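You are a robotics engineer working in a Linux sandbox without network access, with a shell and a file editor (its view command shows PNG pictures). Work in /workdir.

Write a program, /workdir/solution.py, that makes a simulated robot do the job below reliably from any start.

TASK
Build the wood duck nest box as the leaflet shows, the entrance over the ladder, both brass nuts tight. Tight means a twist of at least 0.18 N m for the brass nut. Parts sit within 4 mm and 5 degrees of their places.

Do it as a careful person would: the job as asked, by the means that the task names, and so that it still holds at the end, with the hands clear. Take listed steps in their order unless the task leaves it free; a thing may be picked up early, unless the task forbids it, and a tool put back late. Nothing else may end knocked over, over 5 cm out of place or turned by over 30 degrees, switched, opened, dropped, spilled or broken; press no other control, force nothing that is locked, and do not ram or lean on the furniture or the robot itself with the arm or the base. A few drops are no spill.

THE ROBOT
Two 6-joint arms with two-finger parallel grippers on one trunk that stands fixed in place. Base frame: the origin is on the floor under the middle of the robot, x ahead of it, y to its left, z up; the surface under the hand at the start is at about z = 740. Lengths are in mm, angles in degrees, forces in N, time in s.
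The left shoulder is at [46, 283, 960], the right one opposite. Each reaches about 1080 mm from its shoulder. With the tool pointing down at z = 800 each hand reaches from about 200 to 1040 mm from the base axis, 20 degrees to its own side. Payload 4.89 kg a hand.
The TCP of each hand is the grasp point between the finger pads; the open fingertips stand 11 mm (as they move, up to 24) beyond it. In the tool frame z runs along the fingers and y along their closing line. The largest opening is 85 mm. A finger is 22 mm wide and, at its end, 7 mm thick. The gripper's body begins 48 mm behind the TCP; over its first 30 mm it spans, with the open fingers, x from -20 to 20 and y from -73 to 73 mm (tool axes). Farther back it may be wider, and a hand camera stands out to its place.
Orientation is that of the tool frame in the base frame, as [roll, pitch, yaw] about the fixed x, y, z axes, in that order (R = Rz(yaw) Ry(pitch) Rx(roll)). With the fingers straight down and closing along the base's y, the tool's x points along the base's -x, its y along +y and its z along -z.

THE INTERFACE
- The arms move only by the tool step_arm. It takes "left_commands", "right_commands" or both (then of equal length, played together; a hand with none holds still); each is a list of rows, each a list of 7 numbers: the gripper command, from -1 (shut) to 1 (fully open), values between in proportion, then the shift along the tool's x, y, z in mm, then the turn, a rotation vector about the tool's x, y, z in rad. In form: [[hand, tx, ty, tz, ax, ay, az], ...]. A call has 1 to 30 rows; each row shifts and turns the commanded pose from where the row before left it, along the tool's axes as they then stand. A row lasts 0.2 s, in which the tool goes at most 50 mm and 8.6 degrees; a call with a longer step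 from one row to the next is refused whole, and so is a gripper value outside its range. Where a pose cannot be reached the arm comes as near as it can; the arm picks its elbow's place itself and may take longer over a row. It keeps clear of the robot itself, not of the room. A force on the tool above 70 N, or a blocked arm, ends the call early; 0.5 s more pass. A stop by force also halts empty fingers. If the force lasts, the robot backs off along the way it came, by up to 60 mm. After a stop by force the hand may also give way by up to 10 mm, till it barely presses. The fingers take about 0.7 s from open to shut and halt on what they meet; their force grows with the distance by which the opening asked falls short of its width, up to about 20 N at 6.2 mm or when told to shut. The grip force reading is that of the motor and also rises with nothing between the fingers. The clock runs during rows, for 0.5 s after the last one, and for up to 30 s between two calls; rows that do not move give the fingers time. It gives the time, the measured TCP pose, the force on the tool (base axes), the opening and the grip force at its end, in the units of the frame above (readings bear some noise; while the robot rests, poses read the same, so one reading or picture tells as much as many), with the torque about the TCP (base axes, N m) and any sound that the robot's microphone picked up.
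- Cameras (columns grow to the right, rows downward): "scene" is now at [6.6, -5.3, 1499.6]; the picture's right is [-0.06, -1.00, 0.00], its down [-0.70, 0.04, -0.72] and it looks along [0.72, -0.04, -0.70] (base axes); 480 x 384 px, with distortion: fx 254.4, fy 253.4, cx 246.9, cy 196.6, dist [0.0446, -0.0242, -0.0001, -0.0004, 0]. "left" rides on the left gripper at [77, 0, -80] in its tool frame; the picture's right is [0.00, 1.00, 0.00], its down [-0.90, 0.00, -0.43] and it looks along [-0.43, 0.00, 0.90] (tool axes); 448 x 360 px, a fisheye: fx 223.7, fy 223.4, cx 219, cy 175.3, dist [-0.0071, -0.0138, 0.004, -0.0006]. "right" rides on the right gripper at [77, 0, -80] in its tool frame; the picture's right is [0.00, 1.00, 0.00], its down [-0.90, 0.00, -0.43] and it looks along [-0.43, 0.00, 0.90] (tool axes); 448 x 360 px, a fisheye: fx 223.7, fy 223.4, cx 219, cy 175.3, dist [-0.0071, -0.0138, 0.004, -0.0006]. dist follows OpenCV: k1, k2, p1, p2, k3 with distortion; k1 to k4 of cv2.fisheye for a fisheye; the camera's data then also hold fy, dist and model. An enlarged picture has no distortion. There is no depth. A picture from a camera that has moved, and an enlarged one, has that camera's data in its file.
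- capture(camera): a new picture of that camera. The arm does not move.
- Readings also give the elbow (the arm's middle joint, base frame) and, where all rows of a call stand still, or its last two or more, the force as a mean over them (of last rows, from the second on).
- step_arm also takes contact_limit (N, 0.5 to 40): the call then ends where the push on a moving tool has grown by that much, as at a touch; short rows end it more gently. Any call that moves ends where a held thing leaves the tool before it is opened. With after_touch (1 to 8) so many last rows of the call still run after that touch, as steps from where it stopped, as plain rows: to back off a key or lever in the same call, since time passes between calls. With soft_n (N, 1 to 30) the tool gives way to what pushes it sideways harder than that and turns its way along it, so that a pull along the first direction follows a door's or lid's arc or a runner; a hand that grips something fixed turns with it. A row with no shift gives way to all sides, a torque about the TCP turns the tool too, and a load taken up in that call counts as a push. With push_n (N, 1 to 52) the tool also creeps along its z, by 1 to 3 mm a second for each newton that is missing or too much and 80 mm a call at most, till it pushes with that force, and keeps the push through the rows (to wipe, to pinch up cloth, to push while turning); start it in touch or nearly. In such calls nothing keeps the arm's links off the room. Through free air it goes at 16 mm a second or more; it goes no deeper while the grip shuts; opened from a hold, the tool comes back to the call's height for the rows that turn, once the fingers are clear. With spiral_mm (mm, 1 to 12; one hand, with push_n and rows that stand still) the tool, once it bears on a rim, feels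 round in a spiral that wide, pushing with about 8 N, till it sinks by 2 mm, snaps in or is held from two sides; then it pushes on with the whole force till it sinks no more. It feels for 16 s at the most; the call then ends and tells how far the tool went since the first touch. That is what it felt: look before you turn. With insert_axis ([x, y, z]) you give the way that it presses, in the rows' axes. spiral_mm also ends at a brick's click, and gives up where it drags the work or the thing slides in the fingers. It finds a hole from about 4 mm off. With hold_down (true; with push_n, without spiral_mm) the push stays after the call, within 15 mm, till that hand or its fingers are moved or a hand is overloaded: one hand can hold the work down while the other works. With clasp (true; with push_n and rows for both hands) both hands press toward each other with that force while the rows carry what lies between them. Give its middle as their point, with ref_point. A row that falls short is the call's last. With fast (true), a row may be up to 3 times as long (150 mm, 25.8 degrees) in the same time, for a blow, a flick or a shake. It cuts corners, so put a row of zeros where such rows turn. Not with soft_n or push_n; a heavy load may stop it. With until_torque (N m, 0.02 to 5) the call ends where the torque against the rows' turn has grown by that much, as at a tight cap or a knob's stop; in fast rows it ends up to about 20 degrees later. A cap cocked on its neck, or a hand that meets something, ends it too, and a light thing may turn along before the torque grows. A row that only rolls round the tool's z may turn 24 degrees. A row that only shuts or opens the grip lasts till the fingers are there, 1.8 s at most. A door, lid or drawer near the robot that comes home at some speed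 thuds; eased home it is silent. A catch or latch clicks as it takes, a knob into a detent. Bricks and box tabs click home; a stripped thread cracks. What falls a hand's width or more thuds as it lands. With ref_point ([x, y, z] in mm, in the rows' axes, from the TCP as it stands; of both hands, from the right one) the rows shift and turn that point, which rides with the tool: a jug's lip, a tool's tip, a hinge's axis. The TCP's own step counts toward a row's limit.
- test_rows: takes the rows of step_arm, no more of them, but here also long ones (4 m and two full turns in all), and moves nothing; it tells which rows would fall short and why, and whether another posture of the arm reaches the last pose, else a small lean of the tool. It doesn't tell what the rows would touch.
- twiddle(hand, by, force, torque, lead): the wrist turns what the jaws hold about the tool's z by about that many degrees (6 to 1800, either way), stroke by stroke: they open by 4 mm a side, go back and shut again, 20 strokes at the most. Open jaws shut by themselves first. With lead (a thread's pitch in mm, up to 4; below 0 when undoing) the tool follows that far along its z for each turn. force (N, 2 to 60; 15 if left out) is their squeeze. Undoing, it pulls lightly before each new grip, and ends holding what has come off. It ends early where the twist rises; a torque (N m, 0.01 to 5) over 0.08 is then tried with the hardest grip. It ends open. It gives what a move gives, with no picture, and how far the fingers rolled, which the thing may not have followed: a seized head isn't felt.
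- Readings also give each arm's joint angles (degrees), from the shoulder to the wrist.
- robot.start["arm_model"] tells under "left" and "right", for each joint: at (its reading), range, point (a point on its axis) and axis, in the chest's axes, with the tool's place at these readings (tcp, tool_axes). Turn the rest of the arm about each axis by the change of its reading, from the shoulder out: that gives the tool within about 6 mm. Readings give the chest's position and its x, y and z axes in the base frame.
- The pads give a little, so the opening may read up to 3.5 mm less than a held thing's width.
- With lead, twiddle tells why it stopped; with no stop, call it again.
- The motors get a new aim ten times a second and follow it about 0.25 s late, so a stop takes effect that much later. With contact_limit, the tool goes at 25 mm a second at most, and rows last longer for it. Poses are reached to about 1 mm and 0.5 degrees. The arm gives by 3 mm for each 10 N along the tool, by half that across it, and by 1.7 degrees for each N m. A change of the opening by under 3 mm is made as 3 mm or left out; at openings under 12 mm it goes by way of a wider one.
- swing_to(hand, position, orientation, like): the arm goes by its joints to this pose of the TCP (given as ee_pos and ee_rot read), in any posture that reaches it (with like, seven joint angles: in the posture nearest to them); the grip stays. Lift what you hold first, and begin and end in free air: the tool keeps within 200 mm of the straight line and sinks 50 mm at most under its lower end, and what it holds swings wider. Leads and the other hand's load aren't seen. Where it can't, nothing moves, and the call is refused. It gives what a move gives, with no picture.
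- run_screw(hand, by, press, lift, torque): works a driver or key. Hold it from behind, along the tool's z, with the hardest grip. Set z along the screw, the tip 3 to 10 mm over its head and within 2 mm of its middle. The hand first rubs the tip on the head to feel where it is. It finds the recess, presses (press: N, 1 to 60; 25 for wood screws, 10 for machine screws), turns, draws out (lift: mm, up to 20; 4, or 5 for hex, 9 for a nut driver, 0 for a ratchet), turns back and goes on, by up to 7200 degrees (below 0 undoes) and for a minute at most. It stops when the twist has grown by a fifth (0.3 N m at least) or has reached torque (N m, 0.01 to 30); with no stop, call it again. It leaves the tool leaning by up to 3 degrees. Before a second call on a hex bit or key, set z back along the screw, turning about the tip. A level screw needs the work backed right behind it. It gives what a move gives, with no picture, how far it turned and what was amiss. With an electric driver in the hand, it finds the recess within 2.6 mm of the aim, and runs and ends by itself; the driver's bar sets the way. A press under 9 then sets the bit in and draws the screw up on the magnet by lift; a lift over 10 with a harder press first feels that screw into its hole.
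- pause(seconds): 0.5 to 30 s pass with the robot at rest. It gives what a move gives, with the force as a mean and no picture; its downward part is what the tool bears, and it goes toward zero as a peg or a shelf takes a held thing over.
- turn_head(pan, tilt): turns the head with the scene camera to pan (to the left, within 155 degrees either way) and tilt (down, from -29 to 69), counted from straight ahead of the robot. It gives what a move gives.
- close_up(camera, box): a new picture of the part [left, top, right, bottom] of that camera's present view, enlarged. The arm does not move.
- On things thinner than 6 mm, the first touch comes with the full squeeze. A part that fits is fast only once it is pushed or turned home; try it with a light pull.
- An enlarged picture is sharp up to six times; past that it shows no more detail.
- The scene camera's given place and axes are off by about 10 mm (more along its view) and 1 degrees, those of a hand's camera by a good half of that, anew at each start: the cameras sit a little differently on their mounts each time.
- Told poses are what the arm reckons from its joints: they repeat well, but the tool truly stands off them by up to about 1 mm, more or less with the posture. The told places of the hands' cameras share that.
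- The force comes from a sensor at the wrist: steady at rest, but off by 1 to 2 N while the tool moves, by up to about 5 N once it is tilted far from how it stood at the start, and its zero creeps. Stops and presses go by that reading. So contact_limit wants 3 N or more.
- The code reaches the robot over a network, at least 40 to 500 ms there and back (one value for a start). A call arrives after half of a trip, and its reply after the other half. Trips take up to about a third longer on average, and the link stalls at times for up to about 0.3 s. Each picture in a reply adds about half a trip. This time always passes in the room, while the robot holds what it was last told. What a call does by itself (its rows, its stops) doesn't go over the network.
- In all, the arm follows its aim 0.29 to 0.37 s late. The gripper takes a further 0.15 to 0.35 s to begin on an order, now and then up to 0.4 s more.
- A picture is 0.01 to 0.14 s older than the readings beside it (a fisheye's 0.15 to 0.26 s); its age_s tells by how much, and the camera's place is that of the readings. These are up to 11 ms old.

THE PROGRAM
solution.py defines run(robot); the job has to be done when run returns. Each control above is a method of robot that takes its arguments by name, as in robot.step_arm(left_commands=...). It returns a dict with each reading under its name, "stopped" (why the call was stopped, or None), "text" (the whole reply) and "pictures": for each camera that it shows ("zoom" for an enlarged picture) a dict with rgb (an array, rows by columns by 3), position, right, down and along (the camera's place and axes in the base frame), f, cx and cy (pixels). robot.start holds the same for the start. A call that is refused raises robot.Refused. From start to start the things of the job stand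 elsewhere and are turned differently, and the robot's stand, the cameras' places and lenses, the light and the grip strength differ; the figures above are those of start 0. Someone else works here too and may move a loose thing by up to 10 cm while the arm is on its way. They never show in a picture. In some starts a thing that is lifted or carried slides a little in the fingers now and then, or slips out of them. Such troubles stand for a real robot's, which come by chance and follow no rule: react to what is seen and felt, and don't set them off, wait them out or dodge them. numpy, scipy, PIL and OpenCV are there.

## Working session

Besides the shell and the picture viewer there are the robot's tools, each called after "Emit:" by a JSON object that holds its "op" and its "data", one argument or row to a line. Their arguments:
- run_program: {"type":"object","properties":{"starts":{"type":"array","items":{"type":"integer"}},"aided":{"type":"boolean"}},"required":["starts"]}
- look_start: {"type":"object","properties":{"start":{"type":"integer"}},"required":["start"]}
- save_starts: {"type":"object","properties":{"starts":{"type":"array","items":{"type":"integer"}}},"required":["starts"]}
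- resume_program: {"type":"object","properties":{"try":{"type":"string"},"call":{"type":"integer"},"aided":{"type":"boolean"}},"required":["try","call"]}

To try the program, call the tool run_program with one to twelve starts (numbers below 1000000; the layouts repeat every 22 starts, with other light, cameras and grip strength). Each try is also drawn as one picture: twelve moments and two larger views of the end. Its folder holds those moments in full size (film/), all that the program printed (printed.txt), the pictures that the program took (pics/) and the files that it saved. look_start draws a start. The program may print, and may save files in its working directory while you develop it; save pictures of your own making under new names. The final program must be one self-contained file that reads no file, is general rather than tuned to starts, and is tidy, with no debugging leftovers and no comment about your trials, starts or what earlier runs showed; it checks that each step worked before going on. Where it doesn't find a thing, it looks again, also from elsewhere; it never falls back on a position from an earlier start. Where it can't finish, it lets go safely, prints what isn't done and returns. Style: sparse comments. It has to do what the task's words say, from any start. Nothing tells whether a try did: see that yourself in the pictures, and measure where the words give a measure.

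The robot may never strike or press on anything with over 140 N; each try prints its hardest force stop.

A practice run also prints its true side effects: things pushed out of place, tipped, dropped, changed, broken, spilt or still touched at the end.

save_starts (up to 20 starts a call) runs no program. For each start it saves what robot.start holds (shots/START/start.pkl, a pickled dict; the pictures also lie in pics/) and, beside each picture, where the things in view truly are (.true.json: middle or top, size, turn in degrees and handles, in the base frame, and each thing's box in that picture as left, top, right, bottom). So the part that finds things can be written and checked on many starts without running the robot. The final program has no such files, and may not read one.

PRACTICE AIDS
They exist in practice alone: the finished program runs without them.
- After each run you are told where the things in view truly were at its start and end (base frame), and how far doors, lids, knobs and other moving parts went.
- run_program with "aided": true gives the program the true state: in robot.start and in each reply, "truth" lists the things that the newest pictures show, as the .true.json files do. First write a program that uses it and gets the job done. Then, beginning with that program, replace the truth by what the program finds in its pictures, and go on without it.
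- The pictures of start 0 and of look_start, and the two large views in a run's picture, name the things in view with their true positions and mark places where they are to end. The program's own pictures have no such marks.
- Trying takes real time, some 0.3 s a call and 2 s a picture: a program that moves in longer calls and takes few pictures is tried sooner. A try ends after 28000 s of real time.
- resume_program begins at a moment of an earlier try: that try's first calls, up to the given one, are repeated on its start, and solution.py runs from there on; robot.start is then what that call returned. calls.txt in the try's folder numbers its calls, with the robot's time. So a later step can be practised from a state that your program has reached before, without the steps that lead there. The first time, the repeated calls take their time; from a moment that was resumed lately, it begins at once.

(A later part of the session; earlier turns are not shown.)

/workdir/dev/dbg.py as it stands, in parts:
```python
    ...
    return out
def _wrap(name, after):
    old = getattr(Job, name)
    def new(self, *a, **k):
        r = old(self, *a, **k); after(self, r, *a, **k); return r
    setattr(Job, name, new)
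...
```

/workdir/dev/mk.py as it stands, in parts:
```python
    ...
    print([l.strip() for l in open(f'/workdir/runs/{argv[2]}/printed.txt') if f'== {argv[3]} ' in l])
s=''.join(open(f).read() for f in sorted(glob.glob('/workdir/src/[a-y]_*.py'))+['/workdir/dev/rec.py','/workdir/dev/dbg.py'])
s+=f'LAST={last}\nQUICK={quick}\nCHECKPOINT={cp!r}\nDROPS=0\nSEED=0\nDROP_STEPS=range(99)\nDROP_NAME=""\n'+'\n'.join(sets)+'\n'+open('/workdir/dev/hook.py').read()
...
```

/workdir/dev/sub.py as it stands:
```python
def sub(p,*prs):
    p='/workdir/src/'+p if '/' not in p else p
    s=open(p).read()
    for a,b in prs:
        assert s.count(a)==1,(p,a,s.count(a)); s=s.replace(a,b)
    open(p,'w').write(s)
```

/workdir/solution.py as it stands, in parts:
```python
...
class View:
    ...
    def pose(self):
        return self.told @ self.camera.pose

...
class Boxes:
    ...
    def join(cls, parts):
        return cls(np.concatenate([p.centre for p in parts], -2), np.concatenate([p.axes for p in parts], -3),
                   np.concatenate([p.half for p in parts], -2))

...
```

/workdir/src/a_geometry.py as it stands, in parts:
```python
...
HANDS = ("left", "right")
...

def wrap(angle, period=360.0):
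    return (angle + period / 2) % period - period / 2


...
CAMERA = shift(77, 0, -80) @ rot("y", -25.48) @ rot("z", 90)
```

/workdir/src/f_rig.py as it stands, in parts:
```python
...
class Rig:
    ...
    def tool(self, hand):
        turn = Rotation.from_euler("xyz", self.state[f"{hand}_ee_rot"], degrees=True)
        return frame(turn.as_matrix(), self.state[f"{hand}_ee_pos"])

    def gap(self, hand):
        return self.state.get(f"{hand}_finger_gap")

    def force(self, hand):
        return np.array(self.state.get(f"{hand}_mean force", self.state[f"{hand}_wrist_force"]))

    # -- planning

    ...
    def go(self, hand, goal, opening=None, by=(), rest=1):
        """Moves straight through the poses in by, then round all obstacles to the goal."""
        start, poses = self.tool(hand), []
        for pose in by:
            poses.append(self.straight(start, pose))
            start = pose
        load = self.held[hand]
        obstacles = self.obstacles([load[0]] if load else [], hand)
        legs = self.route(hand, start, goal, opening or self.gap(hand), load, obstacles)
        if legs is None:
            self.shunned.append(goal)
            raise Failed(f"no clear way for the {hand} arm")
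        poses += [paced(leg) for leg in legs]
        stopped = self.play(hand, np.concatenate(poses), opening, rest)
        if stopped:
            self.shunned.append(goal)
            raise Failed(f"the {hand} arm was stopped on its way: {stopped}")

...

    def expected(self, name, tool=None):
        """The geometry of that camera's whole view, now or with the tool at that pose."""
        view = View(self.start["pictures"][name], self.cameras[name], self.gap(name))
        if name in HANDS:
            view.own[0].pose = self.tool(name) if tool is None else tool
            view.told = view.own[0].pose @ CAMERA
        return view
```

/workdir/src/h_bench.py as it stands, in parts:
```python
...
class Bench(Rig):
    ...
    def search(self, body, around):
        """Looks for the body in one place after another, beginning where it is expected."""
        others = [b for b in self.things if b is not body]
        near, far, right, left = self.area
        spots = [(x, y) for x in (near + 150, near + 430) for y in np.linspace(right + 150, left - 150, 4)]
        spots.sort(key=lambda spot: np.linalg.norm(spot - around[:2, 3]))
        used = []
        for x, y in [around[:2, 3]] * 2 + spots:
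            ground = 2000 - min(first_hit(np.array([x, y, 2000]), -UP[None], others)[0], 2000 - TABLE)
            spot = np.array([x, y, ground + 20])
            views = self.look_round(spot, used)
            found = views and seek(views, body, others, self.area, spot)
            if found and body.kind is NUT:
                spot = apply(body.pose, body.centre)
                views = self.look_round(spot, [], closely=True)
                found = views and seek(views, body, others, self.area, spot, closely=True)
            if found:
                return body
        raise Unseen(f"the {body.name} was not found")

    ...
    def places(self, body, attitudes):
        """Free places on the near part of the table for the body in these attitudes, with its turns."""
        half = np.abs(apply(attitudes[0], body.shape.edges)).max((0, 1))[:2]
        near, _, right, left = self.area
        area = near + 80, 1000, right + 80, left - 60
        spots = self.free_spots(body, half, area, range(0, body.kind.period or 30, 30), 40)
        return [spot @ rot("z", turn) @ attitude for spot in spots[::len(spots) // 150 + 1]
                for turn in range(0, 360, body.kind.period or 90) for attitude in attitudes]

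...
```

```bash
cd /workdir; grep -n "\.force(\|self\.force\|rest=\|\.expected(\|\.straight(\|\.clearance(\|count=" solution.py | cut -c1-150; python - <<'EOF'
import ast,collections
s=open('/workdir/solution.py').read(); t=ast.parse(s)
calls=collections.defaultdict(list)
for n in ast.walk(t):
    if isinstance(n,ast.Call):
        nm=n.func.attr if isinstance(n.func,ast.Attribute) else getattr(n.func,'id',None)
        calls[nm].append(n)
for f in ast.walk(t):
    if isinstance(f,ast.FunctionDef):
        args=[a.arg for a in f.args.args]; meth=args[:1] in(['self'],['cls']); args=args[meth:]
        if meth and not f.name.startswith('__') and not any(isinstance(c.func,ast.Attribute) for c in calls[f.name]): print('never called directly',f.name)
        for k,a in enumerate(args):
            if k>=len(args)-len(f.args.defaults) and calls[f.name]:
                if not any(len(c.args)>k or any(isinstance(x,ast.Starred) for x in c.args) or any(kw.arg in(a,None) for kw in c.keywords) for c in calls[f.name]): print('default never given',f.name,a)
EOF
```

```text
601:def blobs(views, area, kind, others, count=3):
714:    def sample_shape(self, count=120):
790:    def scatter(self, spot, count=24000):
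1090:        free = self.clearance(hand, poses, gap, obstacles, load)
1108:                    if (self.clearance(hand, path, gap, obstacles, load) < needed).any():
1119:    def play(self, hand, poses, opening=None, rest=0, **options):
1147:        return self.play(hand, self.straight(self.tool(hand), goal, step), **options)
1149:    def go(self, hand, goal, opening=None, by=(), rest=1):
1153:            poses.append(self.straight(start, pose))
1180:        view = self.expected(name)
1453:            free = self.clearance(hand, way[:, ok].reshape(-1, 4, 4), gap, obstacles).reshape(len(way), -1).min(0)
1522:        self.line(hand, target, 10, rest=1, contact_limit=6)
1554:        self.line(hand, self.tool(hand) @ shift(z=-HOVER) if away is None else away, 20, rest=1)
1560:        self.line(hand, raised(self.tool(hand), HOVER), 15, rest=1)
1566:            self.line(hand, shift(z=15) @ goal @ self.held[hand][1], 10, rest=1)
1750:            stopped = self.play(plan.hand, paced(plan.goal @ self.held[plan.hand][1], 14, 4), rest=1)
1851:        self.line(hand, shift(z=30) @ body.pose @ touch, 20, rest=1)
1860:        return self.play(hand, [self.tool(hand)], rest=3, push_n=force, insert_axis=self.downward(hand), **options)
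1885:        self.line(hand, shift(z=entry + 6) @ goal @ grip, 10, rest=1)
1972:            if not self.line(hand, floor.pose @ plan.grip, 10, rest=1, contact_limit=4):
2044:        self.line(hand, levelled(nut.pose, nut.pose[2, 3]) @ grip, 10, rest=1, contact_limit=4)
default never given wrap period
default never given blobs count
default never given __init__ poses
default never given __init__ halves
default never given __init__ kind
never called directly centre
never called directly level
default never given __init__ gap
never called directly pose
never called directly tones
never called directly slopes
default never given sample_shape count
default never given scatter count
never called directly force
default never given go rest
default never given expected tool
never called directly begin
never called directly gather
never called directly ladder
never called directly plumb
never called directly wall
never called directly side_wall
never called directly top_board
never called directly roof
never called directly batten
never called directly nut
```

```bash
cd /workdir/dev; cat > /tmp/e.py <<'EOF'
from sub import sub
sub('f_rig.py',
('''    def force(self, hand):
        return np.array(self.state.get(f"{hand}_mean force", self.state[f"{hand}_wrist_force"]))

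''',''),
('by=(), rest=1):','by=()):'),
('np.concatenate(poses), opening, rest)','np.concatenate(poses), opening, rest=1)'),
('''    def expected(self, name, tool=None):
        """The geometry of that camera's whole view, now or with the tool at that pose."""
        view = View(self.start["pictures"][name], self.cameras[name], self.gap(name))
        if name in HANDS:
            view.own[0].pose = self.tool(name) if tool is None else tool
            view.told = view.own[0].pose @ CAMERA
        return view
''',''),
('''        view = self.expected(name)
''','''        """An enlarged picture of the part of the view that holds the points."""
        view = View(self.start["pictures"][name], self.cameras[name])
        if name in HANDS:
            view.told = self.tool(name) @ CAMERA
'''))
sub('a_geometry.py',('''def wrap(angle, period=360.0):
    return (angle + period / 2) % period - period / 2
''','''def wrap(angle):
    return (angle + 180) % 360 - 180
'''))
sub('h_bench.py',('''        near, far, right, left = self.area
        spots = [(x, y) for x''','''        near, _, right, left = self.area
        spots = [(x, y) for x'''))
EOF
PYTHONPATH=. python /tmp/e.py; grep -n "wrap(\|expected(" *.py | grep -v "_wrap(" | cut -c1-120 | head
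sed -i "s/^def _wrap(name, after):/Job.force = lambda self, hand: np.array(self.state.get(f'{hand}_mean force', self.state[f'{hand}_wrist_force']))\ndef _wrap(name, after):/" dbg.py
cd ..; tail -c 600 src/f_rig.py | cat -A | tail -8 | cut -c1-100; dev/build.sh; python - <<'EOF'
import re
s=open('/workdir/solution.py').read()
print([ (m.start(), s.count('\n',0,m.start())) for m in re.finditer(r'\n{4,}',s)], [s[m.start()-30:m.end()+30] for m in re.finditer(r'[^\n]\n\n(def |class |# -----)',s)])
EOF
cd dev; python t_plan.py 007_start1 007_start14 2>&1 | cut -c1-150 | head
```

```text
t_find.py:31:        if tt in T: e=f"err {b.pose[:2,3]-T[tt]['centre'][:2]} {wrap(yaw_of(b.pose)-T[tt]['yaw']+(180 if ki
        if name in HANDS:$
            view.told = self.tool(name) @ CAMERA$
        size, uv = np.array(view.rgb.shape[1::-1]), view.project(points)$
        low, high = np.clip([uv.min(0) - 6, uv.max(0) + 6], 0, size)$
        half = np.clip((high - low) / 2, 30, 125)$
        middle = np.clip((low + high) / 2, half, size - half)$
        return self.look(name, [int(v) for v in np.r_[middle - half, middle + half]])$
$
2075 solution.py
[(2039, 93), (54843, 1184)] ['------------------------ frames\n\ndef frame(R=None, p=(0, 0, 0)):\n  ', '.kind)), key=lambda M: M[2, 2])\n\n# -----------------------------------', ' finding a part in any attitude\n\nclass Seeker:\n    """Scores many pos', '----------------- the workbench\n\nclass Missing(Failed):\n    """The pa']
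```

```bash
cd /workdir; cat > dev/build.sh <<'EOF'
#!/bin/bash
cd /workdir; python - <<'PY'
import re,glob
s=''.join(open(f).read() for f in sorted(glob.glob('src/[a-y]_*.py')))
s=re.sub(r'\n+(# -{20,})',r'\n\n\n\1',s)
compile(s,'solution.py','exec'); open('solution.py','w').write(s); print(s.count('\n'),'lines')
PY
EOF
dev/build.sh; cd dev; timeout 300 python t_plan.py 1 14 2>&1 | cut -c1-150 | head -4; cd ..; rm -rf src_bak_1230; cp -r src src_bak_1230; cp solution.py final_v1.py
```

```text
2074 lines
007_start1 y0 0 OK sim 557 s, 221 calls, 46 pics, cpu 6, low 7.0 []
    nut:l x-0 t5 r45/57 c15/36->633,552,0 | nut:r x0 t0 r32/57 c10/29->617,-608,0 | lad:r x10 t40 r31/50 c22/40 | way33 c18 | flo:r x-98 t15 r43/52 c4
007_start14 y0 0 OK sim 580 s, 229 calls, 48 pics, cpu 8, low 10.0 []
    nut:l x-2 t5 r57/50 c26/35->881,544,-90 | nut:r x0 t20 r51/44 c28/36->617,-608,180 | way8 c27 | way8 c27 | flo:r x-98 t30 r42/40 c40/20->940,-30,-
```

Emit:
{"op": "run_program", "data": {
  "starts": [20,21,132,133,134,135,136,137,138,139,140,141]
}}

```text
start 20: the program ran to its end; ended at 1482 s after 524 calls; force stops 0; side effects: none; picture: runs/028_start20/film.png
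truly, at the start (base frame, mm): nest box floor middle [1039.0, 27.0, 777.0], turned 173.0 degrees; wall board middle [740.0, 347.0, 804.0], turned 0.0 degrees; wall board middle [740.0, -147.0, 804.0], turned 0.0 degrees; wall board middle [740.0, 391.0, 804.0], turned 0.0 degrees; wall board middle [740.0, -191.0, 804.0], turned 0.0 degrees; wall board middle [740.0, 435.0, 804.0], turned 0.0 degrees; wall board middle [740.0, -235.0, 804.0], turned 0.0 degrees; wall board middle [740.0, 479.0, 804.0], turned 0.0 degrees; wall board middle [740.0, -279.0, 804.0], turned 0.0 degrees; entrance board middle [740.0, 303.0, 804.0], turned 0.0 degrees; wall board middle [740.0, -103.0, 804.0], turned 0.0 degrees; wall board middle [740.0, 523.0, 804.0], turned 0.0 degrees; wall board middle [740.0, -323.0, 804.0], turned 0.0 degrees; top board middle [740.0, 567.0, 795.0], turned 0.0 degrees; top board middle [740.0, -367.0, 795.0], turned 0.0 degrees; duckling ladder middle [723.0, 37.0, 749.0], turned -14.0 degrees
truly, at the end (base frame, mm): nest box floor middle [682.0, 63.0, 777.0], turned -180.0 degrees; wall board middle [681.0, 161.0, 814.0], turned 0.0 degrees; wall board middle [584.0, 64.0, 869.0], turned 90.0 degrees; wall board middle [779.0, 64.0, 869.0], turned 90.0 degrees; wall board middle [681.0, -34.0, 924.0], turned 0.0 degrees; wall board middle [681.0, 161.0, 924.0], turned 0.0 degrees; wall board middle [583.0, 63.0, 979.0], turned 90.0 degrees; wall board middle [779.0, 64.0, 979.0], turned -90.0 degrees; wall board middle [681.0, -34.0, 1034.0], turned 0.0 degrees; entrance board middle [680.0, 161.0, 1034.0], turned 0.0 degrees; wall board middle [682.0, -34.0, 814.0], turned 0.0 degrees; wall board middle [778.0, 64.0, 1089.0], turned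 -90.0 degrees; wall board middle [582.0, 64.0, 1089.0], turned 90.0 degrees; top board middle [680.0, 161.0, 1135.0], turned 0.0 degrees; top board middle [680.0, -33.0, 1135.0], turned 0.0 degrees; duckling ladder middle [681.0, 139.0, 859.0], turned 0.0 degrees
the nut is not where it was: trying again
the nut slipped out of the right hand: trying again
the floor is not where it was: trying again
the wall board slipped out of the right hand: trying again
the wall board slipped out of the right hand: trying again
the top board slipped out of the right hand: trying again
the top board slipped out of the right hand: trying again
the top board slipped out of the right hand: trying again
the batten slipped out of the right hand: trying again
The nest box is built and both nuts are tight.

start 21: the program ran to its end; ended at 1302 s after 397 calls; force stops 0; side effects: none; picture: runs/028_start21/film.png
truly, at the start (base frame, mm): nest box floor middle [840.0, 61.0, 777.0], turned -95.0 degrees; wall board middle [740.0, 297.0, 804.0], turned 0.0 degrees; wall board middle [740.0, -197.0, 804.0], turned 0.0 degrees; wall board middle [740.0, 341.0, 804.0], turned 0.0 degrees; wall board middle [740.0, -241.0, 804.0], turned 0.0 degrees; wall board middle [740.0, 385.0, 804.0], turned 0.0 degrees; wall board middle [740.0, -285.0, 804.0], turned 0.0 degrees; wall board middle [740.0, 429.0, 804.0], turned 0.0 degrees; wall board middle [740.0, -329.0, 804.0], turned 0.0 degrees; entrance board middle [740.0, 253.0, 804.0], turned 0.0 degrees; wall board middle [740.0, -153.0, 804.0], turned 0.0 degrees; wall board middle [740.0, 473.0, 804.0], turned 0.0 degrees; wall board middle [740.0, -373.0, 804.0], turned 0.0 degrees; top board middle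 [740.0, 517.0, 795.0], turned 0.0 degrees; top board middle [740.0, -417.0, 795.0], turned 0.0 degrees; duckling ladder middle [625.0, 41.0, 749.0], turned -3.0 degrees
truly, at the end (base frame, mm): nest box floor middle [683.0, 33.0, 777.0], turned -179.0 degrees; wall board middle [682.0, 131.0, 814.0], turned 1.0 degrees; wall board middle [586.0, 32.0, 869.0], turned 91.0 degrees; wall board middle [781.0, 34.0, 869.0], turned 91.0 degrees; wall board middle [685.0, -65.0, 924.0], turned 1.0 degrees; wall board middle [682.0, 131.0, 924.0], turned 1.0 degrees; wall board middle [586.0, 31.0, 979.0], turned 91.0 degrees; wall board middle [781.0, 34.0, 979.0], turned -89.0 degrees; wall board middle [685.0, -64.0, 1034.0], turned 1.0 degrees; entrance board middle [681.0, 131.0, 1034.0], turned 1.0 degrees; wall board middle [685.0, -65.0, 814.0], turned 1.0 degrees; wall board middle [781.0, 35.0, 1089.0], turned -89.0 degrees; wall board middle [585.0, 32.0, 1089.0], turned 91.0 degrees; top board middle [681.0, 130.0, 1135.0], turned 1.0 degrees; top board middle [686.0, -64.0, 1135.0], turned 1.0 degrees; duckling ladder middle [683.0, 108.0, 859.0], turned 1.0 degrees
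the ladder slipped out of the right hand: trying again
the wall board slipped out of the right hand: trying again
the wall board slipped out of the left hand: trying again
The nest box is built and both nuts are tight.

start 132: the program ran to its end; ended at 1413 s after 493 calls; force stops 0; side effects: none; picture: runs/028_start132/film.png
truly, at the start (base frame, mm): nest box floor middle [805.0, -7.0, 777.0], turned -90.0 degrees; wall board middle [740.0, 247.0, 804.0], turned 0.0 degrees; wall board middle [740.0, -247.0, 804.0], turned 0.0 degrees; wall board middle [740.0, 291.0, 804.0], turned 0.0 degrees; wall board middle [740.0, -291.0, 804.0], turned 0.0 degrees; wall board middle [740.0, 335.0, 804.0], turned 0.0 degrees; wall board middle [740.0, -335.0, 804.0], turned 0.0 degrees; wall board middle [740.0, 379.0, 804.0], turned 0.0 degrees; wall board middle [740.0, -379.0, 804.0], turned 0.0 degrees; entrance board middle [740.0, 203.0, 804.0], turned 0.0 degrees; wall board middle [740.0, -203.0, 804.0], turned 0.0 degrees; wall board middle [740.0, 423.0, 804.0], turned 0.0 degrees; wall board middle [740.0, -423.0, 804.0], turned 0.0 degrees; top board middle [740.0, 467.0, 795.0], turned 0.0 degrees; top board middle [740.0, -467.0, 795.0], turned 0.0 degrees; duckling ladder middle [619.0, 17.0, 749.0], turned -5.0 degrees
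truly, at the end (base frame, mm): nest box floor middle [682.0, 0.0, 777.0], turned -179.0 degrees; wall board middle [681.0, 97.0, 814.0], turned 1.0 degrees; wall board middle [586.0, -1.0, 869.0], turned 91.0 degrees; wall board middle [780.0, 1.0, 869.0], turned 91.0 degrees; wall board middle [684.0, -98.0, 924.0], turned 1.0 degrees; wall board middle [681.0, 98.0, 924.0], turned 1.0 degrees; wall board middle [585.0, -1.0, 979.0], turned 91.0 degrees; wall board middle [780.0, 1.0, 979.0], turned -89.0 degrees; wall board middle [684.0, -97.0, 1034.0], turned 1.0 degrees; entrance board middle [681.0, 98.0, 1034.0], turned 1.0 degrees; wall board middle [684.0, -97.0, 814.0], turned 1.0 degrees; wall board middle [780.0, 2.0, 1089.0], turned -89.0 degrees; wall board middle [585.0, -1.0, 1089.0], turned 91.0 degrees; top board middle [681.0, 98.0, 1135.0], turned 1.0 degrees; top board middle [684.0, -97.0, 1135.0], turned 1.0 degrees; duckling ladder middle [681.0, 75.0, 859.0], turned 2.0 degrees
the nut slipped out of the right hand: trying again
the nut was not found: it may show once the racks are empty
the batten slipped out of the right hand: trying again
the nut is not where it was: trying again
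the nut is out of reach: trying again
the nut is not where it was: trying again
the nut is not where it was: trying again
the nut is not where it was: trying again
the nut is out of reach: trying again
Stopped: the nut could not be handled. Not done: the right nut, the left nut.

start 133: the program ran to its end; ended at 965 s after 318 calls; force stops 0; side effects: none; picture: runs/028_start133/film.png
truly, at the start (base frame, mm): nest box floor middle [902.0, 45.0, 777.0], turned -88.0 degrees; wall board middle [740.0, 247.0, 804.0], turned 0.0 degrees; wall board middle [740.0, -247.0, 804.0], turned 0.0 degrees; wall board middle [740.0, 291.0, 804.0], turned 0.0 degrees; wall board middle [740.0, -291.0, 804.0], turned 0.0 degrees; wall board middle [740.0, 335.0, 804.0], turned 0.0 degrees; wall board middle [740.0, -335.0, 804.0], turned 0.0 degrees; wall board middle [740.0, 379.0, 804.0], turned 0.0 degrees; wall board middle [740.0, -379.0, 804.0], turned 0.0 degrees; entrance board middle [740.0, 203.0, 804.0], turned 0.0 degrees; wall board middle [740.0, -203.0, 804.0], turned 0.0 degrees; wall board middle [740.0, 423.0, 804.0], turned 0.0 degrees; wall board middle [740.0, -423.0, 804.0], turned 0.0 degrees; top board middle [740.0, 467.0, 795.0], turned 0.0 degrees; top board middle [740.0, -467.0, 795.0], turned 0.0 degrees; duckling ladder middle [670.0, -9.0, 749.0], turned 1.0 degrees
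truly, at the end (base frame, mm): nest box floor middle [683.0, -1.0, 777.0], turned -180.0 degrees; wall board middle [683.0, 97.0, 814.0], turned 0.0 degrees; wall board middle [781.0, -1.0, 869.0], turned 90.0 degrees; wall board middle [586.0, 0.0, 869.0], turned 90.0 degrees; wall board middle [683.0, -98.0, 924.0], turned 0.0 degrees; wall board middle [684.0, 96.0, 924.0], turned 0.0 degrees; wall board middle [781.0, -2.0, 979.0], turned 90.0 degrees; wall board middle [586.0, -1.0, 979.0], turned -90.0 degrees; wall board middle [684.0, -99.0, 1034.0], turned 0.0 degrees; entrance board middle [684.0, 96.0, 1034.0], turned 0.0 degrees; wall board middle [683.0, -98.0, 814.0], turned 0.0 degrees; wall board middle [587.0, -1.0, 1089.0], turned -90.0 degrees; wall board middle [782.0, -3.0, 1089.0], turned 90.0 degrees; top board middle [685.0, 96.0, 1135.0], turned -1.0 degrees; top board middle [684.0, -99.0, 1135.0], turned -1.0 degrees; duckling ladder middle [683.0, 74.0, 859.0], turned 0.0 degrees
The nest box is built and both nuts are tight.

start 134: the program ran to its end; ended at 1192 s after 363 calls; force stops 0; side effects: none; picture: runs/028_start134/film.png
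truly, at the start (base frame, mm): nest box floor middle [836.0, 94.0, 777.0], turned -87.0 degrees; wall board middle [740.0, 347.0, 804.0], turned 0.0 degrees; wall board middle [740.0, -147.0, 804.0], turned 0.0 degrees; wall board middle [740.0, 391.0, 804.0], turned 0.0 degrees; wall board middle [740.0, -191.0, 804.0], turned 0.0 degrees; wall board middle [740.0, 435.0, 804.0], turned 0.0 degrees; wall board middle [740.0, -235.0, 804.0], turned 0.0 degrees; wall board middle [740.0, 479.0, 804.0], turned 0.0 degrees; wall board middle [740.0, -279.0, 804.0], turned 0.0 degrees; entrance board middle [740.0, 303.0, 804.0], turned 0.0 degrees; wall board middle [740.0, -103.0, 804.0], turned 0.0 degrees; wall board middle [740.0, 523.0, 804.0], turned 0.0 degrees; wall board middle [740.0, -323.0, 804.0], turned 0.0 degrees; top board middle [740.0, 567.0, 795.0], turned 0.0 degrees; top board middle [740.0, -367.0, 795.0], turned 0.0 degrees; duckling ladder middle [630.0, 126.0, 749.0], turned 6.0 degrees
truly, at the end (base frame, mm): nest box floor middle [685.0, 62.0, 777.0], turned 180.0 degrees; wall board middle [685.0, 160.0, 814.0], turned 0.0 degrees; wall board middle [587.0, 64.0, 869.0], turned 90.0 degrees; wall board middle [782.0, 63.0, 869.0], turned 90.0 degrees; wall board middle [683.0, -33.0, 924.0], turned 0.0 degrees; wall board middle [684.0, 162.0, 924.0], turned 0.0 degrees; wall board middle [586.0, 65.0, 979.0], turned 90.0 degrees; wall board middle [781.0, 64.0, 979.0], turned -90.0 degrees; wall board middle [684.0, -32.0, 1034.0], turned 0.0 degrees; entrance board middle [684.0, 163.0, 1034.0], turned 0.0 degrees; wall board middle [685.0, -35.0, 814.0], turned 0.0 degrees; wall board middle [782.0, 65.0, 1089.0], turned -90.0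 degrees; wall board middle [587.0, 66.0, 1089.0], turned 90.0 degrees; top board middle [684.0, 163.0, 1135.0], turned -1.0 degrees; top board middle [684.0, -32.0, 1135.0], turned -1.0 degrees; duckling ladder middle [685.0, 138.0, 859.0], turned 0.0 degrees
the wall board slipped out of the left hand: trying again
the nut slipped out of the right hand: trying again
The nest box is built and both nuts are tight.

start 135: the program ran to its end; ended at 1006 s after 331 calls; force stops 0; side effects: none; picture: runs/028_start135/film.png
truly, at the start (base frame, mm): nest box floor middle [843.0, 75.0, 777.0], turned -90.0 degrees; wall board middle [740.0, 297.0, 804.0], turned 0.0 degrees; wall board middle [740.0, -197.0, 804.0], turned 0.0 degrees; wall board middle [740.0, 341.0, 804.0], turned 0.0 degrees; wall board middle [740.0, -241.0, 804.0], turned 0.0 degrees; wall board middle [740.0, 385.0, 804.0], turned 0.0 degrees; wall board middle [740.0, -285.0, 804.0], turned 0.0 degrees; wall board middle [740.0, 429.0, 804.0], turned 0.0 degrees; wall board middle [740.0, -329.0, 804.0], turned 0.0 degrees; entrance board middle [740.0, 253.0, 804.0], turned 0.0 degrees; wall board middle [740.0, -153.0, 804.0], turned 0.0 degrees; wall board middle [740.0, 473.0, 804.0], turned 0.0 degrees; wall board middle [740.0, -373.0, 804.0], turned 0.0 degrees; top board middle [740.0, 517.0, 795.0], turned 0.0 degrees; top board middle [740.0, -417.0, 795.0], turned 0.0 degrees; duckling ladder middle [652.0, 63.0, 749.0], turned -6.0 degrees
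truly, at the end (base frame, mm): nest box floor middle [685.0, 31.0, 777.0], turned -179.0 degrees; wall board middle [684.0, 128.0, 814.0], turned 0.0 degrees; wall board middle [587.0, 30.0, 869.0], turned 91.0 degrees; wall board middle [783.0, 31.0, 869.0], turned 90.0 degrees; wall board middle [685.0, -67.0, 924.0], turned 0.0 degrees; wall board middle [684.0, 128.0, 924.0], turned 0.0 degrees; wall board middle [587.0, 30.0, 979.0], turned 90.0 degrees; wall board middle [782.0, 31.0, 979.0], turned -90.0 degrees; wall board middle [686.0, -67.0, 1034.0], turned 0.0 degrees; entrance board middle [684.0, 128.0, 1034.0], turned 0.0 degrees; wall board middle [686.0, -67.0, 814.0], turned 0.0 degrees; wall board middle [783.0, 31.0, 1089.0], turned -90.0 degrees; wall board middle [588.0, 30.0, 1089.0], turned 90.0 degrees; top board middle [685.0, 129.0, 1135.0], turned 0.0 degrees; top board middle [686.0, -67.0, 1135.0], turned 0.0 degrees; duckling ladder middle [685.0, 105.0, 859.0], turned 0.0 degrees
The nest box is built and both nuts are tight.

start 136: the program ran to its end; ended at 1085 s after 341 calls; force stops 0; side effects: none; picture: runs/028_start136/film.png
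truly, at the start (base frame, mm): nest box floor middle [815.0, 150.0, 777.0], turned -90.0 degrees; wall board middle [740.0, 397.0, 804.0], turned 0.0 degrees; wall board middle [740.0, -97.0, 804.0], turned 0.0 degrees; wall board middle [740.0, 441.0, 804.0], turned 0.0 degrees; wall board middle [740.0, -141.0, 804.0], turned 0.0 degrees; wall board middle [740.0, 485.0, 804.0], turned 0.0 degrees; wall board middle [740.0, -185.0, 804.0], turned 0.0 degrees; wall board middle [740.0, 529.0, 804.0], turned 0.0 degrees; wall board middle [740.0, -229.0, 804.0], turned 0.0 degrees; entrance board middle [740.0, 353.0, 804.0], turned 0.0 degrees; wall board middle [740.0, -53.0, 804.0], turned 0.0 degrees; wall board middle [740.0, 573.0, 804.0], turned 0.0 degrees; wall board middle [740.0, -273.0, 804.0], turned 0.0 degrees; top board middle [740.0, 617.0, 795.0], turned 0.0 degrees; top board middle [740.0, -317.0, 795.0], turned 0.0 degrees; duckling ladder middle [628.0, 186.0, 749.0], turned -4.0 degrees
truly, at the end (base frame, mm): nest box floor middle [684.0, 113.0, 777.0], turned 180.0 degrees; wall board middle [684.0, 211.0, 814.0], turned 0.0 degrees; wall board middle [587.0, 114.0, 869.0], turned 90.0 degrees; wall board middle [782.0, 114.0, 869.0], turned 90.0 degrees; wall board middle [685.0, 16.0, 924.0], turned 0.0 degrees; wall board middle [685.0, 211.0, 924.0], turned 0.0 degrees; wall board middle [587.0, 113.0, 979.0], turned 90.0 degrees; wall board middle [782.0, 113.0, 979.0], turned -90.0 degrees; wall board middle [685.0, 16.0, 1034.0], turned 0.0 degrees; entrance board middle [684.0, 211.0, 1034.0], turned 0.0 degrees; wall board middle [684.0, 16.0, 814.0], turned 0.0 degrees; wall board middle [782.0, 114.0, 1089.0], turned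 -90.0 degrees; wall board middle [587.0, 114.0, 1089.0], turned 90.0 degrees; top board middle [683.0, 211.0, 1135.0], turned 0.0 degrees; top board middle [685.0, 17.0, 1135.0], turned 0.0 degrees; duckling ladder middle [684.0, 189.0, 859.0], turned 0.0 degrees
no clear way for the left arm: trying again
The nest box is built and both nuts are tight.

start 137: the program ran to its end; ended at 1142 s after 394 calls; force stops 0; side effects: none; picture: runs/028_start137/film.png
truly, at the start (base frame, mm): nest box floor middle [935.0, 71.0, 777.0], turned -7.0 degrees; wall board middle [740.0, 297.0, 804.0], turned 0.0 degrees; wall board middle [740.0, -197.0, 804.0], turned 0.0 degrees; wall board middle [740.0, 341.0, 804.0], turned 0.0 degrees; wall board middle [740.0, -241.0, 804.0], turned 0.0 degrees; wall board middle [740.0, 385.0, 804.0], turned 0.0 degrees; wall board middle [740.0, -285.0, 804.0], turned 0.0 degrees; wall board middle [740.0, 429.0, 804.0], turned 0.0 degrees; wall board middle [740.0, -329.0, 804.0], turned 0.0 degrees; entrance board middle [740.0, 253.0, 804.0], turned 0.0 degrees; wall board middle [740.0, -153.0, 804.0], turned 0.0 degrees; wall board middle [740.0, 473.0, 804.0], turned 0.0 degrees; wall board middle [740.0, -373.0, 804.0], turned 0.0 degrees; top board middle [740.0, 517.0, 795.0], turned 0.0 degrees; top board middle [740.0, -417.0, 795.0], turned 0.0 degrees; duckling ladder middle [657.0, 63.0, 749.0], turned 19.0 degrees
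truly, at the end (base frame, mm): nest box floor middle [683.0, 31.0, 777.0], turned 180.0 degrees; wall board middle [683.0, 128.0, 814.0], turned 0.0 degrees; wall board middle [586.0, 31.0, 869.0], turned 90.0 degrees; wall board middle [781.0, 31.0, 869.0], turned 90.0 degrees; wall board middle [683.0, -67.0, 924.0], turned 0.0 degrees; wall board middle [683.0, 128.0, 924.0], turned 0.0 degrees; wall board middle [586.0, 31.0, 979.0], turned 90.0 degrees; wall board middle [780.0, 31.0, 979.0], turned -90.0 degrees; wall board middle [684.0, -66.0, 1034.0], turned 0.0 degrees; entrance board middle [683.0, 129.0, 1034.0], turned 0.0 degrees; wall board middle [683.0, -67.0, 814.0], turned 0.0 degrees; wall board middle [781.0, 33.0, 1089.0], turned -89.0 degrees; wall board middle [586.0, 30.0, 1089.0], turned 91.0 degrees; top board middle [682.0, 129.0, 1135.0], turned 1.0 degrees; top board middle [685.0, -66.0, 1135.0], turned 1.0 degrees; duckling ladder middle [683.0, 106.0, 859.0], turned 0.0 degrees
the ladder is not where it was: trying again
the wall board slipped out of the left hand: trying again
the wall board slipped out of the right hand: trying again
the entrance board slipped out of the left hand: trying again
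the roof half slipped out of the right hand: trying again
The nest box is built and both nuts are tight.

start 138: the program ran to its end; ended at 1058 s after 338 calls; force stops 0; side effects: none; picture: runs/028_start138/film.png
truly, at the start (base frame, mm): nest box floor middle [814.0, 49.0, 777.0], turned -92.0 degrees; wall board middle [740.0, 297.0, 804.0], turned 0.0 degrees; wall board middle [740.0, -197.0, 804.0], turned 0.0 degrees; wall board middle [740.0, 341.0, 804.0], turned 0.0 degrees; wall board middle [740.0, -241.0, 804.0], turned 0.0 degrees; wall board middle [740.0, 385.0, 804.0], turned 0.0 degrees; wall board middle [740.0, -285.0, 804.0], turned 0.0 degrees; wall board middle [740.0, 429.0, 804.0], turned 0.0 degrees; wall board middle [740.0, -329.0, 804.0], turned 0.0 degrees; entrance board middle [740.0, 253.0, 804.0], turned 0.0 degrees; wall board middle [740.0, -153.0, 804.0], turned 0.0 degrees; wall board middle [740.0, 473.0, 804.0], turned 0.0 degrees; wall board middle [740.0, -373.0, 804.0], turned 0.0 degrees; top board middle [740.0, 517.0, 795.0], turned 0.0 degrees; top board middle [740.0, -417.0, 795.0], turned 0.0 degrees; duckling ladder middle [622.0, 66.0, 749.0], turned 5.0 degrees
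truly, at the end (base frame, mm): nest box floor middle [681.0, 29.0, 777.0], turned -179.0 degrees; wall board middle [680.0, 126.0, 814.0], turned 1.0 degrees; wall board middle [583.0, 27.0, 869.0], turned 91.0 degrees; wall board middle [779.0, 30.0, 869.0], turned 91.0 degrees; wall board middle [682.0, -69.0, 924.0], turned 1.0 degrees; wall board middle [680.0, 126.0, 924.0], turned 1.0 degrees; wall board middle [583.0, 27.0, 979.0], turned 91.0 degrees; wall board middle [779.0, 30.0, 979.0], turned -89.0 degrees; wall board middle [682.0, -69.0, 1034.0], turned 1.0 degrees; entrance board middle [680.0, 126.0, 1034.0], turned 1.0 degrees; wall board middle [682.0, -69.0, 814.0], turned 1.0 degrees; wall board middle [779.0, 29.0, 1089.0], turned -89.0 degrees; wall board middle [584.0, 28.0, 1089.0], turned 91.0 degrees; top board middle [680.0, 126.0, 1135.0], turned 0.0 degrees; top board middle [683.0, -69.0, 1135.0], turned 0.0 degrees; duckling ladder middle [679.0, 104.0, 859.0], turned 1.0 degrees
the roof half is not where it was: trying again
The nest box is built and both nuts are tight.

start 139: the program ran to its end; ended at 1078 s after 339 calls; force stops 0; side effects: none; picture: runs/028_start139/film.png
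truly, at the start (base frame, mm): nest box floor middle [884.0, -12.0, 777.0], turned 77.0 degrees; wall board middle [740.0, 247.0, 804.0], turned 0.0 degrees; wall board middle [740.0, -247.0, 804.0], turned 0.0 degrees; wall board middle [740.0, 291.0, 804.0], turned 0.0 degrees; wall board middle [740.0, -291.0, 804.0], turned 0.0 degrees; wall board middle [740.0, 335.0, 804.0], turned 0.0 degrees; wall board middle [740.0, -335.0, 804.0], turned 0.0 degrees; wall board middle [740.0, 379.0, 804.0], turned 0.0 degrees; wall board middle [740.0, -379.0, 804.0], turned 0.0 degrees; entrance board middle [740.0, 203.0, 804.0], turned 0.0 degrees; wall board middle [740.0, -203.0, 804.0], turned 0.0 degrees; wall board middle [740.0, 423.0, 804.0], turned 0.0 degrees; wall board middle [740.0, -423.0, 804.0], turned 0.0 degrees; top board middle [740.0, 467.0, 795.0], turned 0.0 degrees; top board middle [740.0, -467.0, 795.0], turned 0.0 degrees; duckling ladder middle [646.0, -15.0, 749.0], turned 13.0 degrees
truly, at the end (base frame, mm): nest box floor middle [683.0, 0.0, 777.0], turned 180.0 degrees; wall board middle [683.0, 98.0, 814.0], turned 0.0 degrees; wall board middle [780.0, -1.0, 869.0], turned 89.0 degrees; wall board middle [585.0, 2.0, 869.0], turned 89.0 degrees; wall board middle [681.0, -96.0, 924.0], turned -1.0 degrees; wall board middle [683.0, 99.0, 924.0], turned -1.0 degrees; wall board middle [780.0, 0.0, 979.0], turned 89.0 degrees; wall board middle [585.0, 3.0, 979.0], turned -91.0 degrees; wall board middle [682.0, -96.0, 1034.0], turned -1.0 degrees; entrance board middle [683.0, 99.0, 1034.0], turned -1.0 degrees; wall board middle [682.0, -97.0, 814.0], turned -1.0 degrees; wall board middle [584.0, 3.0, 1089.0], turned -90.0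 degrees; wall board middle [780.0, 0.0, 1089.0], turned 90.0 degrees; top board middle [683.0, 99.0, 1135.0], turned -1.0 degrees; top board middle [681.0, -96.0, 1135.0], turned -1.0 degrees; duckling ladder middle [683.0, 75.0, 859.0], turned 179.0 degrees
the right hand missed the ladder: trying again
The nest box is built and both nuts are tight.

start 140: the program ran to its end; ended at 1019 s after 322 calls; force stops 0; side effects: none; picture: runs/028_start140/film.png
truly, at the start (base frame, mm): nest box floor middle [821.0, 60.0, 777.0], turned -91.0 degrees; wall board middle [740.0, 297.0, 804.0], turned 0.0 degrees; wall board middle [740.0, -197.0, 804.0], turned 0.0 degrees; wall board middle [740.0, 341.0, 804.0], turned 0.0 degrees; wall board middle [740.0, -241.0, 804.0], turned 0.0 degrees; wall board middle [740.0, 385.0, 804.0], turned 0.0 degrees; wall board middle [740.0, -285.0, 804.0], turned 0.0 degrees; wall board middle [740.0, 429.0, 804.0], turned 0.0 degrees; wall board middle [740.0, -329.0, 804.0], turned 0.0 degrees; entrance board middle [740.0, 253.0, 804.0], turned 0.0 degrees; wall board middle [740.0, -153.0, 804.0], turned 0.0 degrees; wall board middle [740.0, 473.0, 804.0], turned 0.0 degrees; wall board middle [740.0, -373.0, 804.0], turned 0.0 degrees; top board middle [740.0, 517.0, 795.0], turned 0.0 degrees; top board middle [740.0, -417.0, 795.0], turned 0.0 degrees; duckling ladder middle [630.0, 34.0, 749.0], turned 2.0 degrees
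truly, at the end (base frame, mm): nest box floor middle [681.0, 30.0, 777.0], turned -180.0 degrees; wall board middle [680.0, 128.0, 814.0], turned 0.0 degrees; wall board middle [584.0, 29.0, 869.0], turned 90.0 degrees; wall board middle [779.0, 31.0, 869.0], turned 90.0 degrees; wall board middle [682.0, -68.0, 924.0], turned 1.0 degrees; wall board middle [681.0, 128.0, 924.0], turned 1.0 degrees; wall board middle [584.0, 30.0, 979.0], turned 90.0 degrees; wall board middle [779.0, 31.0, 979.0], turned -90.0 degrees; wall board middle [683.0, -68.0, 1034.0], turned 0.0 degrees; entrance board middle [682.0, 128.0, 1034.0], turned 0.0 degrees; wall board middle [682.0, -67.0, 814.0], turned 0.0 degrees; wall board middle [780.0, 30.0, 1089.0], turned -90.0 degrees; wall board middle [585.0, 30.0, 1089.0], turned 90.0 degrees; top board middle [682.0, 128.0, 1135.0], turned 0.0 degrees; top board middle [683.0, -67.0, 1135.0], turned 0.0 degrees; duckling ladder middle [680.0, 106.0, 859.0], turned 1.0 degrees
The nest box is built and both nuts are tight.

start 141: the program ran to its end; ended at 1012 s after 324 calls; force stops 0; side effects: none; picture: runs/028_start141/film.png
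truly, at the start (base frame, mm): nest box floor middle [875.0, 23.0, 777.0], turned -77.0 degrees; wall board middle [740.0, 297.0, 804.0], turned 0.0 degrees; wall board middle [740.0, -197.0, 804.0], turned 0.0 degrees; wall board middle [740.0, 341.0, 804.0], turned 0.0 degrees; wall board middle [740.0, -241.0, 804.0], turned 0.0 degrees; wall board middle [740.0, 385.0, 804.0], turned 0.0 degrees; wall board middle [740.0, -285.0, 804.0], turned 0.0 degrees; wall board middle [740.0, 429.0, 804.0], turned 0.0 degrees; wall board middle [740.0, -329.0, 804.0], turned 0.0 degrees; entrance board middle [740.0, 253.0, 804.0], turned 0.0 degrees; wall board middle [740.0, -153.0, 804.0], turned 0.0 degrees; wall board middle [740.0, 473.0, 804.0], turned 0.0 degrees; wall board middle [740.0, -373.0, 804.0], turned 0.0 degrees; top board middle [740.0, 517.0, 795.0], turned 0.0 degrees; top board middle [740.0, -417.0, 795.0], turned 0.0 degrees; duckling ladder middle [656.0, 44.0, 749.0], turned 10.0 degrees
truly, at the end (base frame, mm): nest box floor middle [680.0, 30.0, 777.0], turned -180.0 degrees; wall board middle [680.0, 127.0, 814.0], turned 0.0 degrees; wall board middle [583.0, 30.0, 869.0], turned 90.0 degrees; wall board middle [778.0, 30.0, 869.0], turned 90.0 degrees; wall board middle [681.0, -67.0, 924.0], turned 0.0 degrees; wall board middle [680.0, 128.0, 924.0], turned 0.0 degrees; wall board middle [583.0, 30.0, 979.0], turned 90.0 degrees; wall board middle [778.0, 30.0, 979.0], turned -90.0 degrees; wall board middle [682.0, -68.0, 1034.0], turned 0.0 degrees; entrance board middle [680.0, 128.0, 1034.0], turned 0.0 degrees; wall board middle [681.0, -67.0, 814.0], turned 0.0 degrees; wall board middle [779.0, 31.0, 1089.0], turned -89.0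 degrees; wall board middle [583.0, 29.0, 1089.0], turned 91.0 degrees; top board middle [680.0, 128.0, 1135.0], turned 0.0 degrees; top board middle [682.0, -67.0, 1135.0], turned 0.0 degrees; duckling ladder middle [680.0, 104.0, 859.0], turned 0.0 degrees
The nest box is built and both nuts are tight.
```

```bash
cd /workdir; cmp solution.py final_v1.py && echo same; ls runs | tail -14; ls runs/028_start132 runs/028_start132/film; cat runs/028_start132/printed.txt
```

```text
same
027_start128
027_start129
028_start132
028_start133
028_start134
028_start135
028_start136
028_start137
028_start138
028_start139
028_start140
028_start141
028_start20
028_start21
runs/028_start132:
calls.txt
film
film.png
pics
printed.txt
solution.py

runs/028_start132/film:
00_0s.png
01_38s.png
02_83s.png
03_156s.png
04_236s.png
05_332s.png
06_475s.png
07_662s.png
08_864s.png
09_1070s.png
10_1259s.png
11_1413s.png
the nut slipped out of the right hand: trying again
the nut was not found: it may show once the racks are empty
the batten slipped out of the right hand: trying again
the nut is not where it was: trying again
the nut is out of reach: trying again
the nut is not where it was: trying again
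the nut is not where it was: trying again
the nut is not where it was: trying again
the nut is out of reach: trying again
Stopped: the nut could not be handled. Not done: the right nut, the left nut.
```

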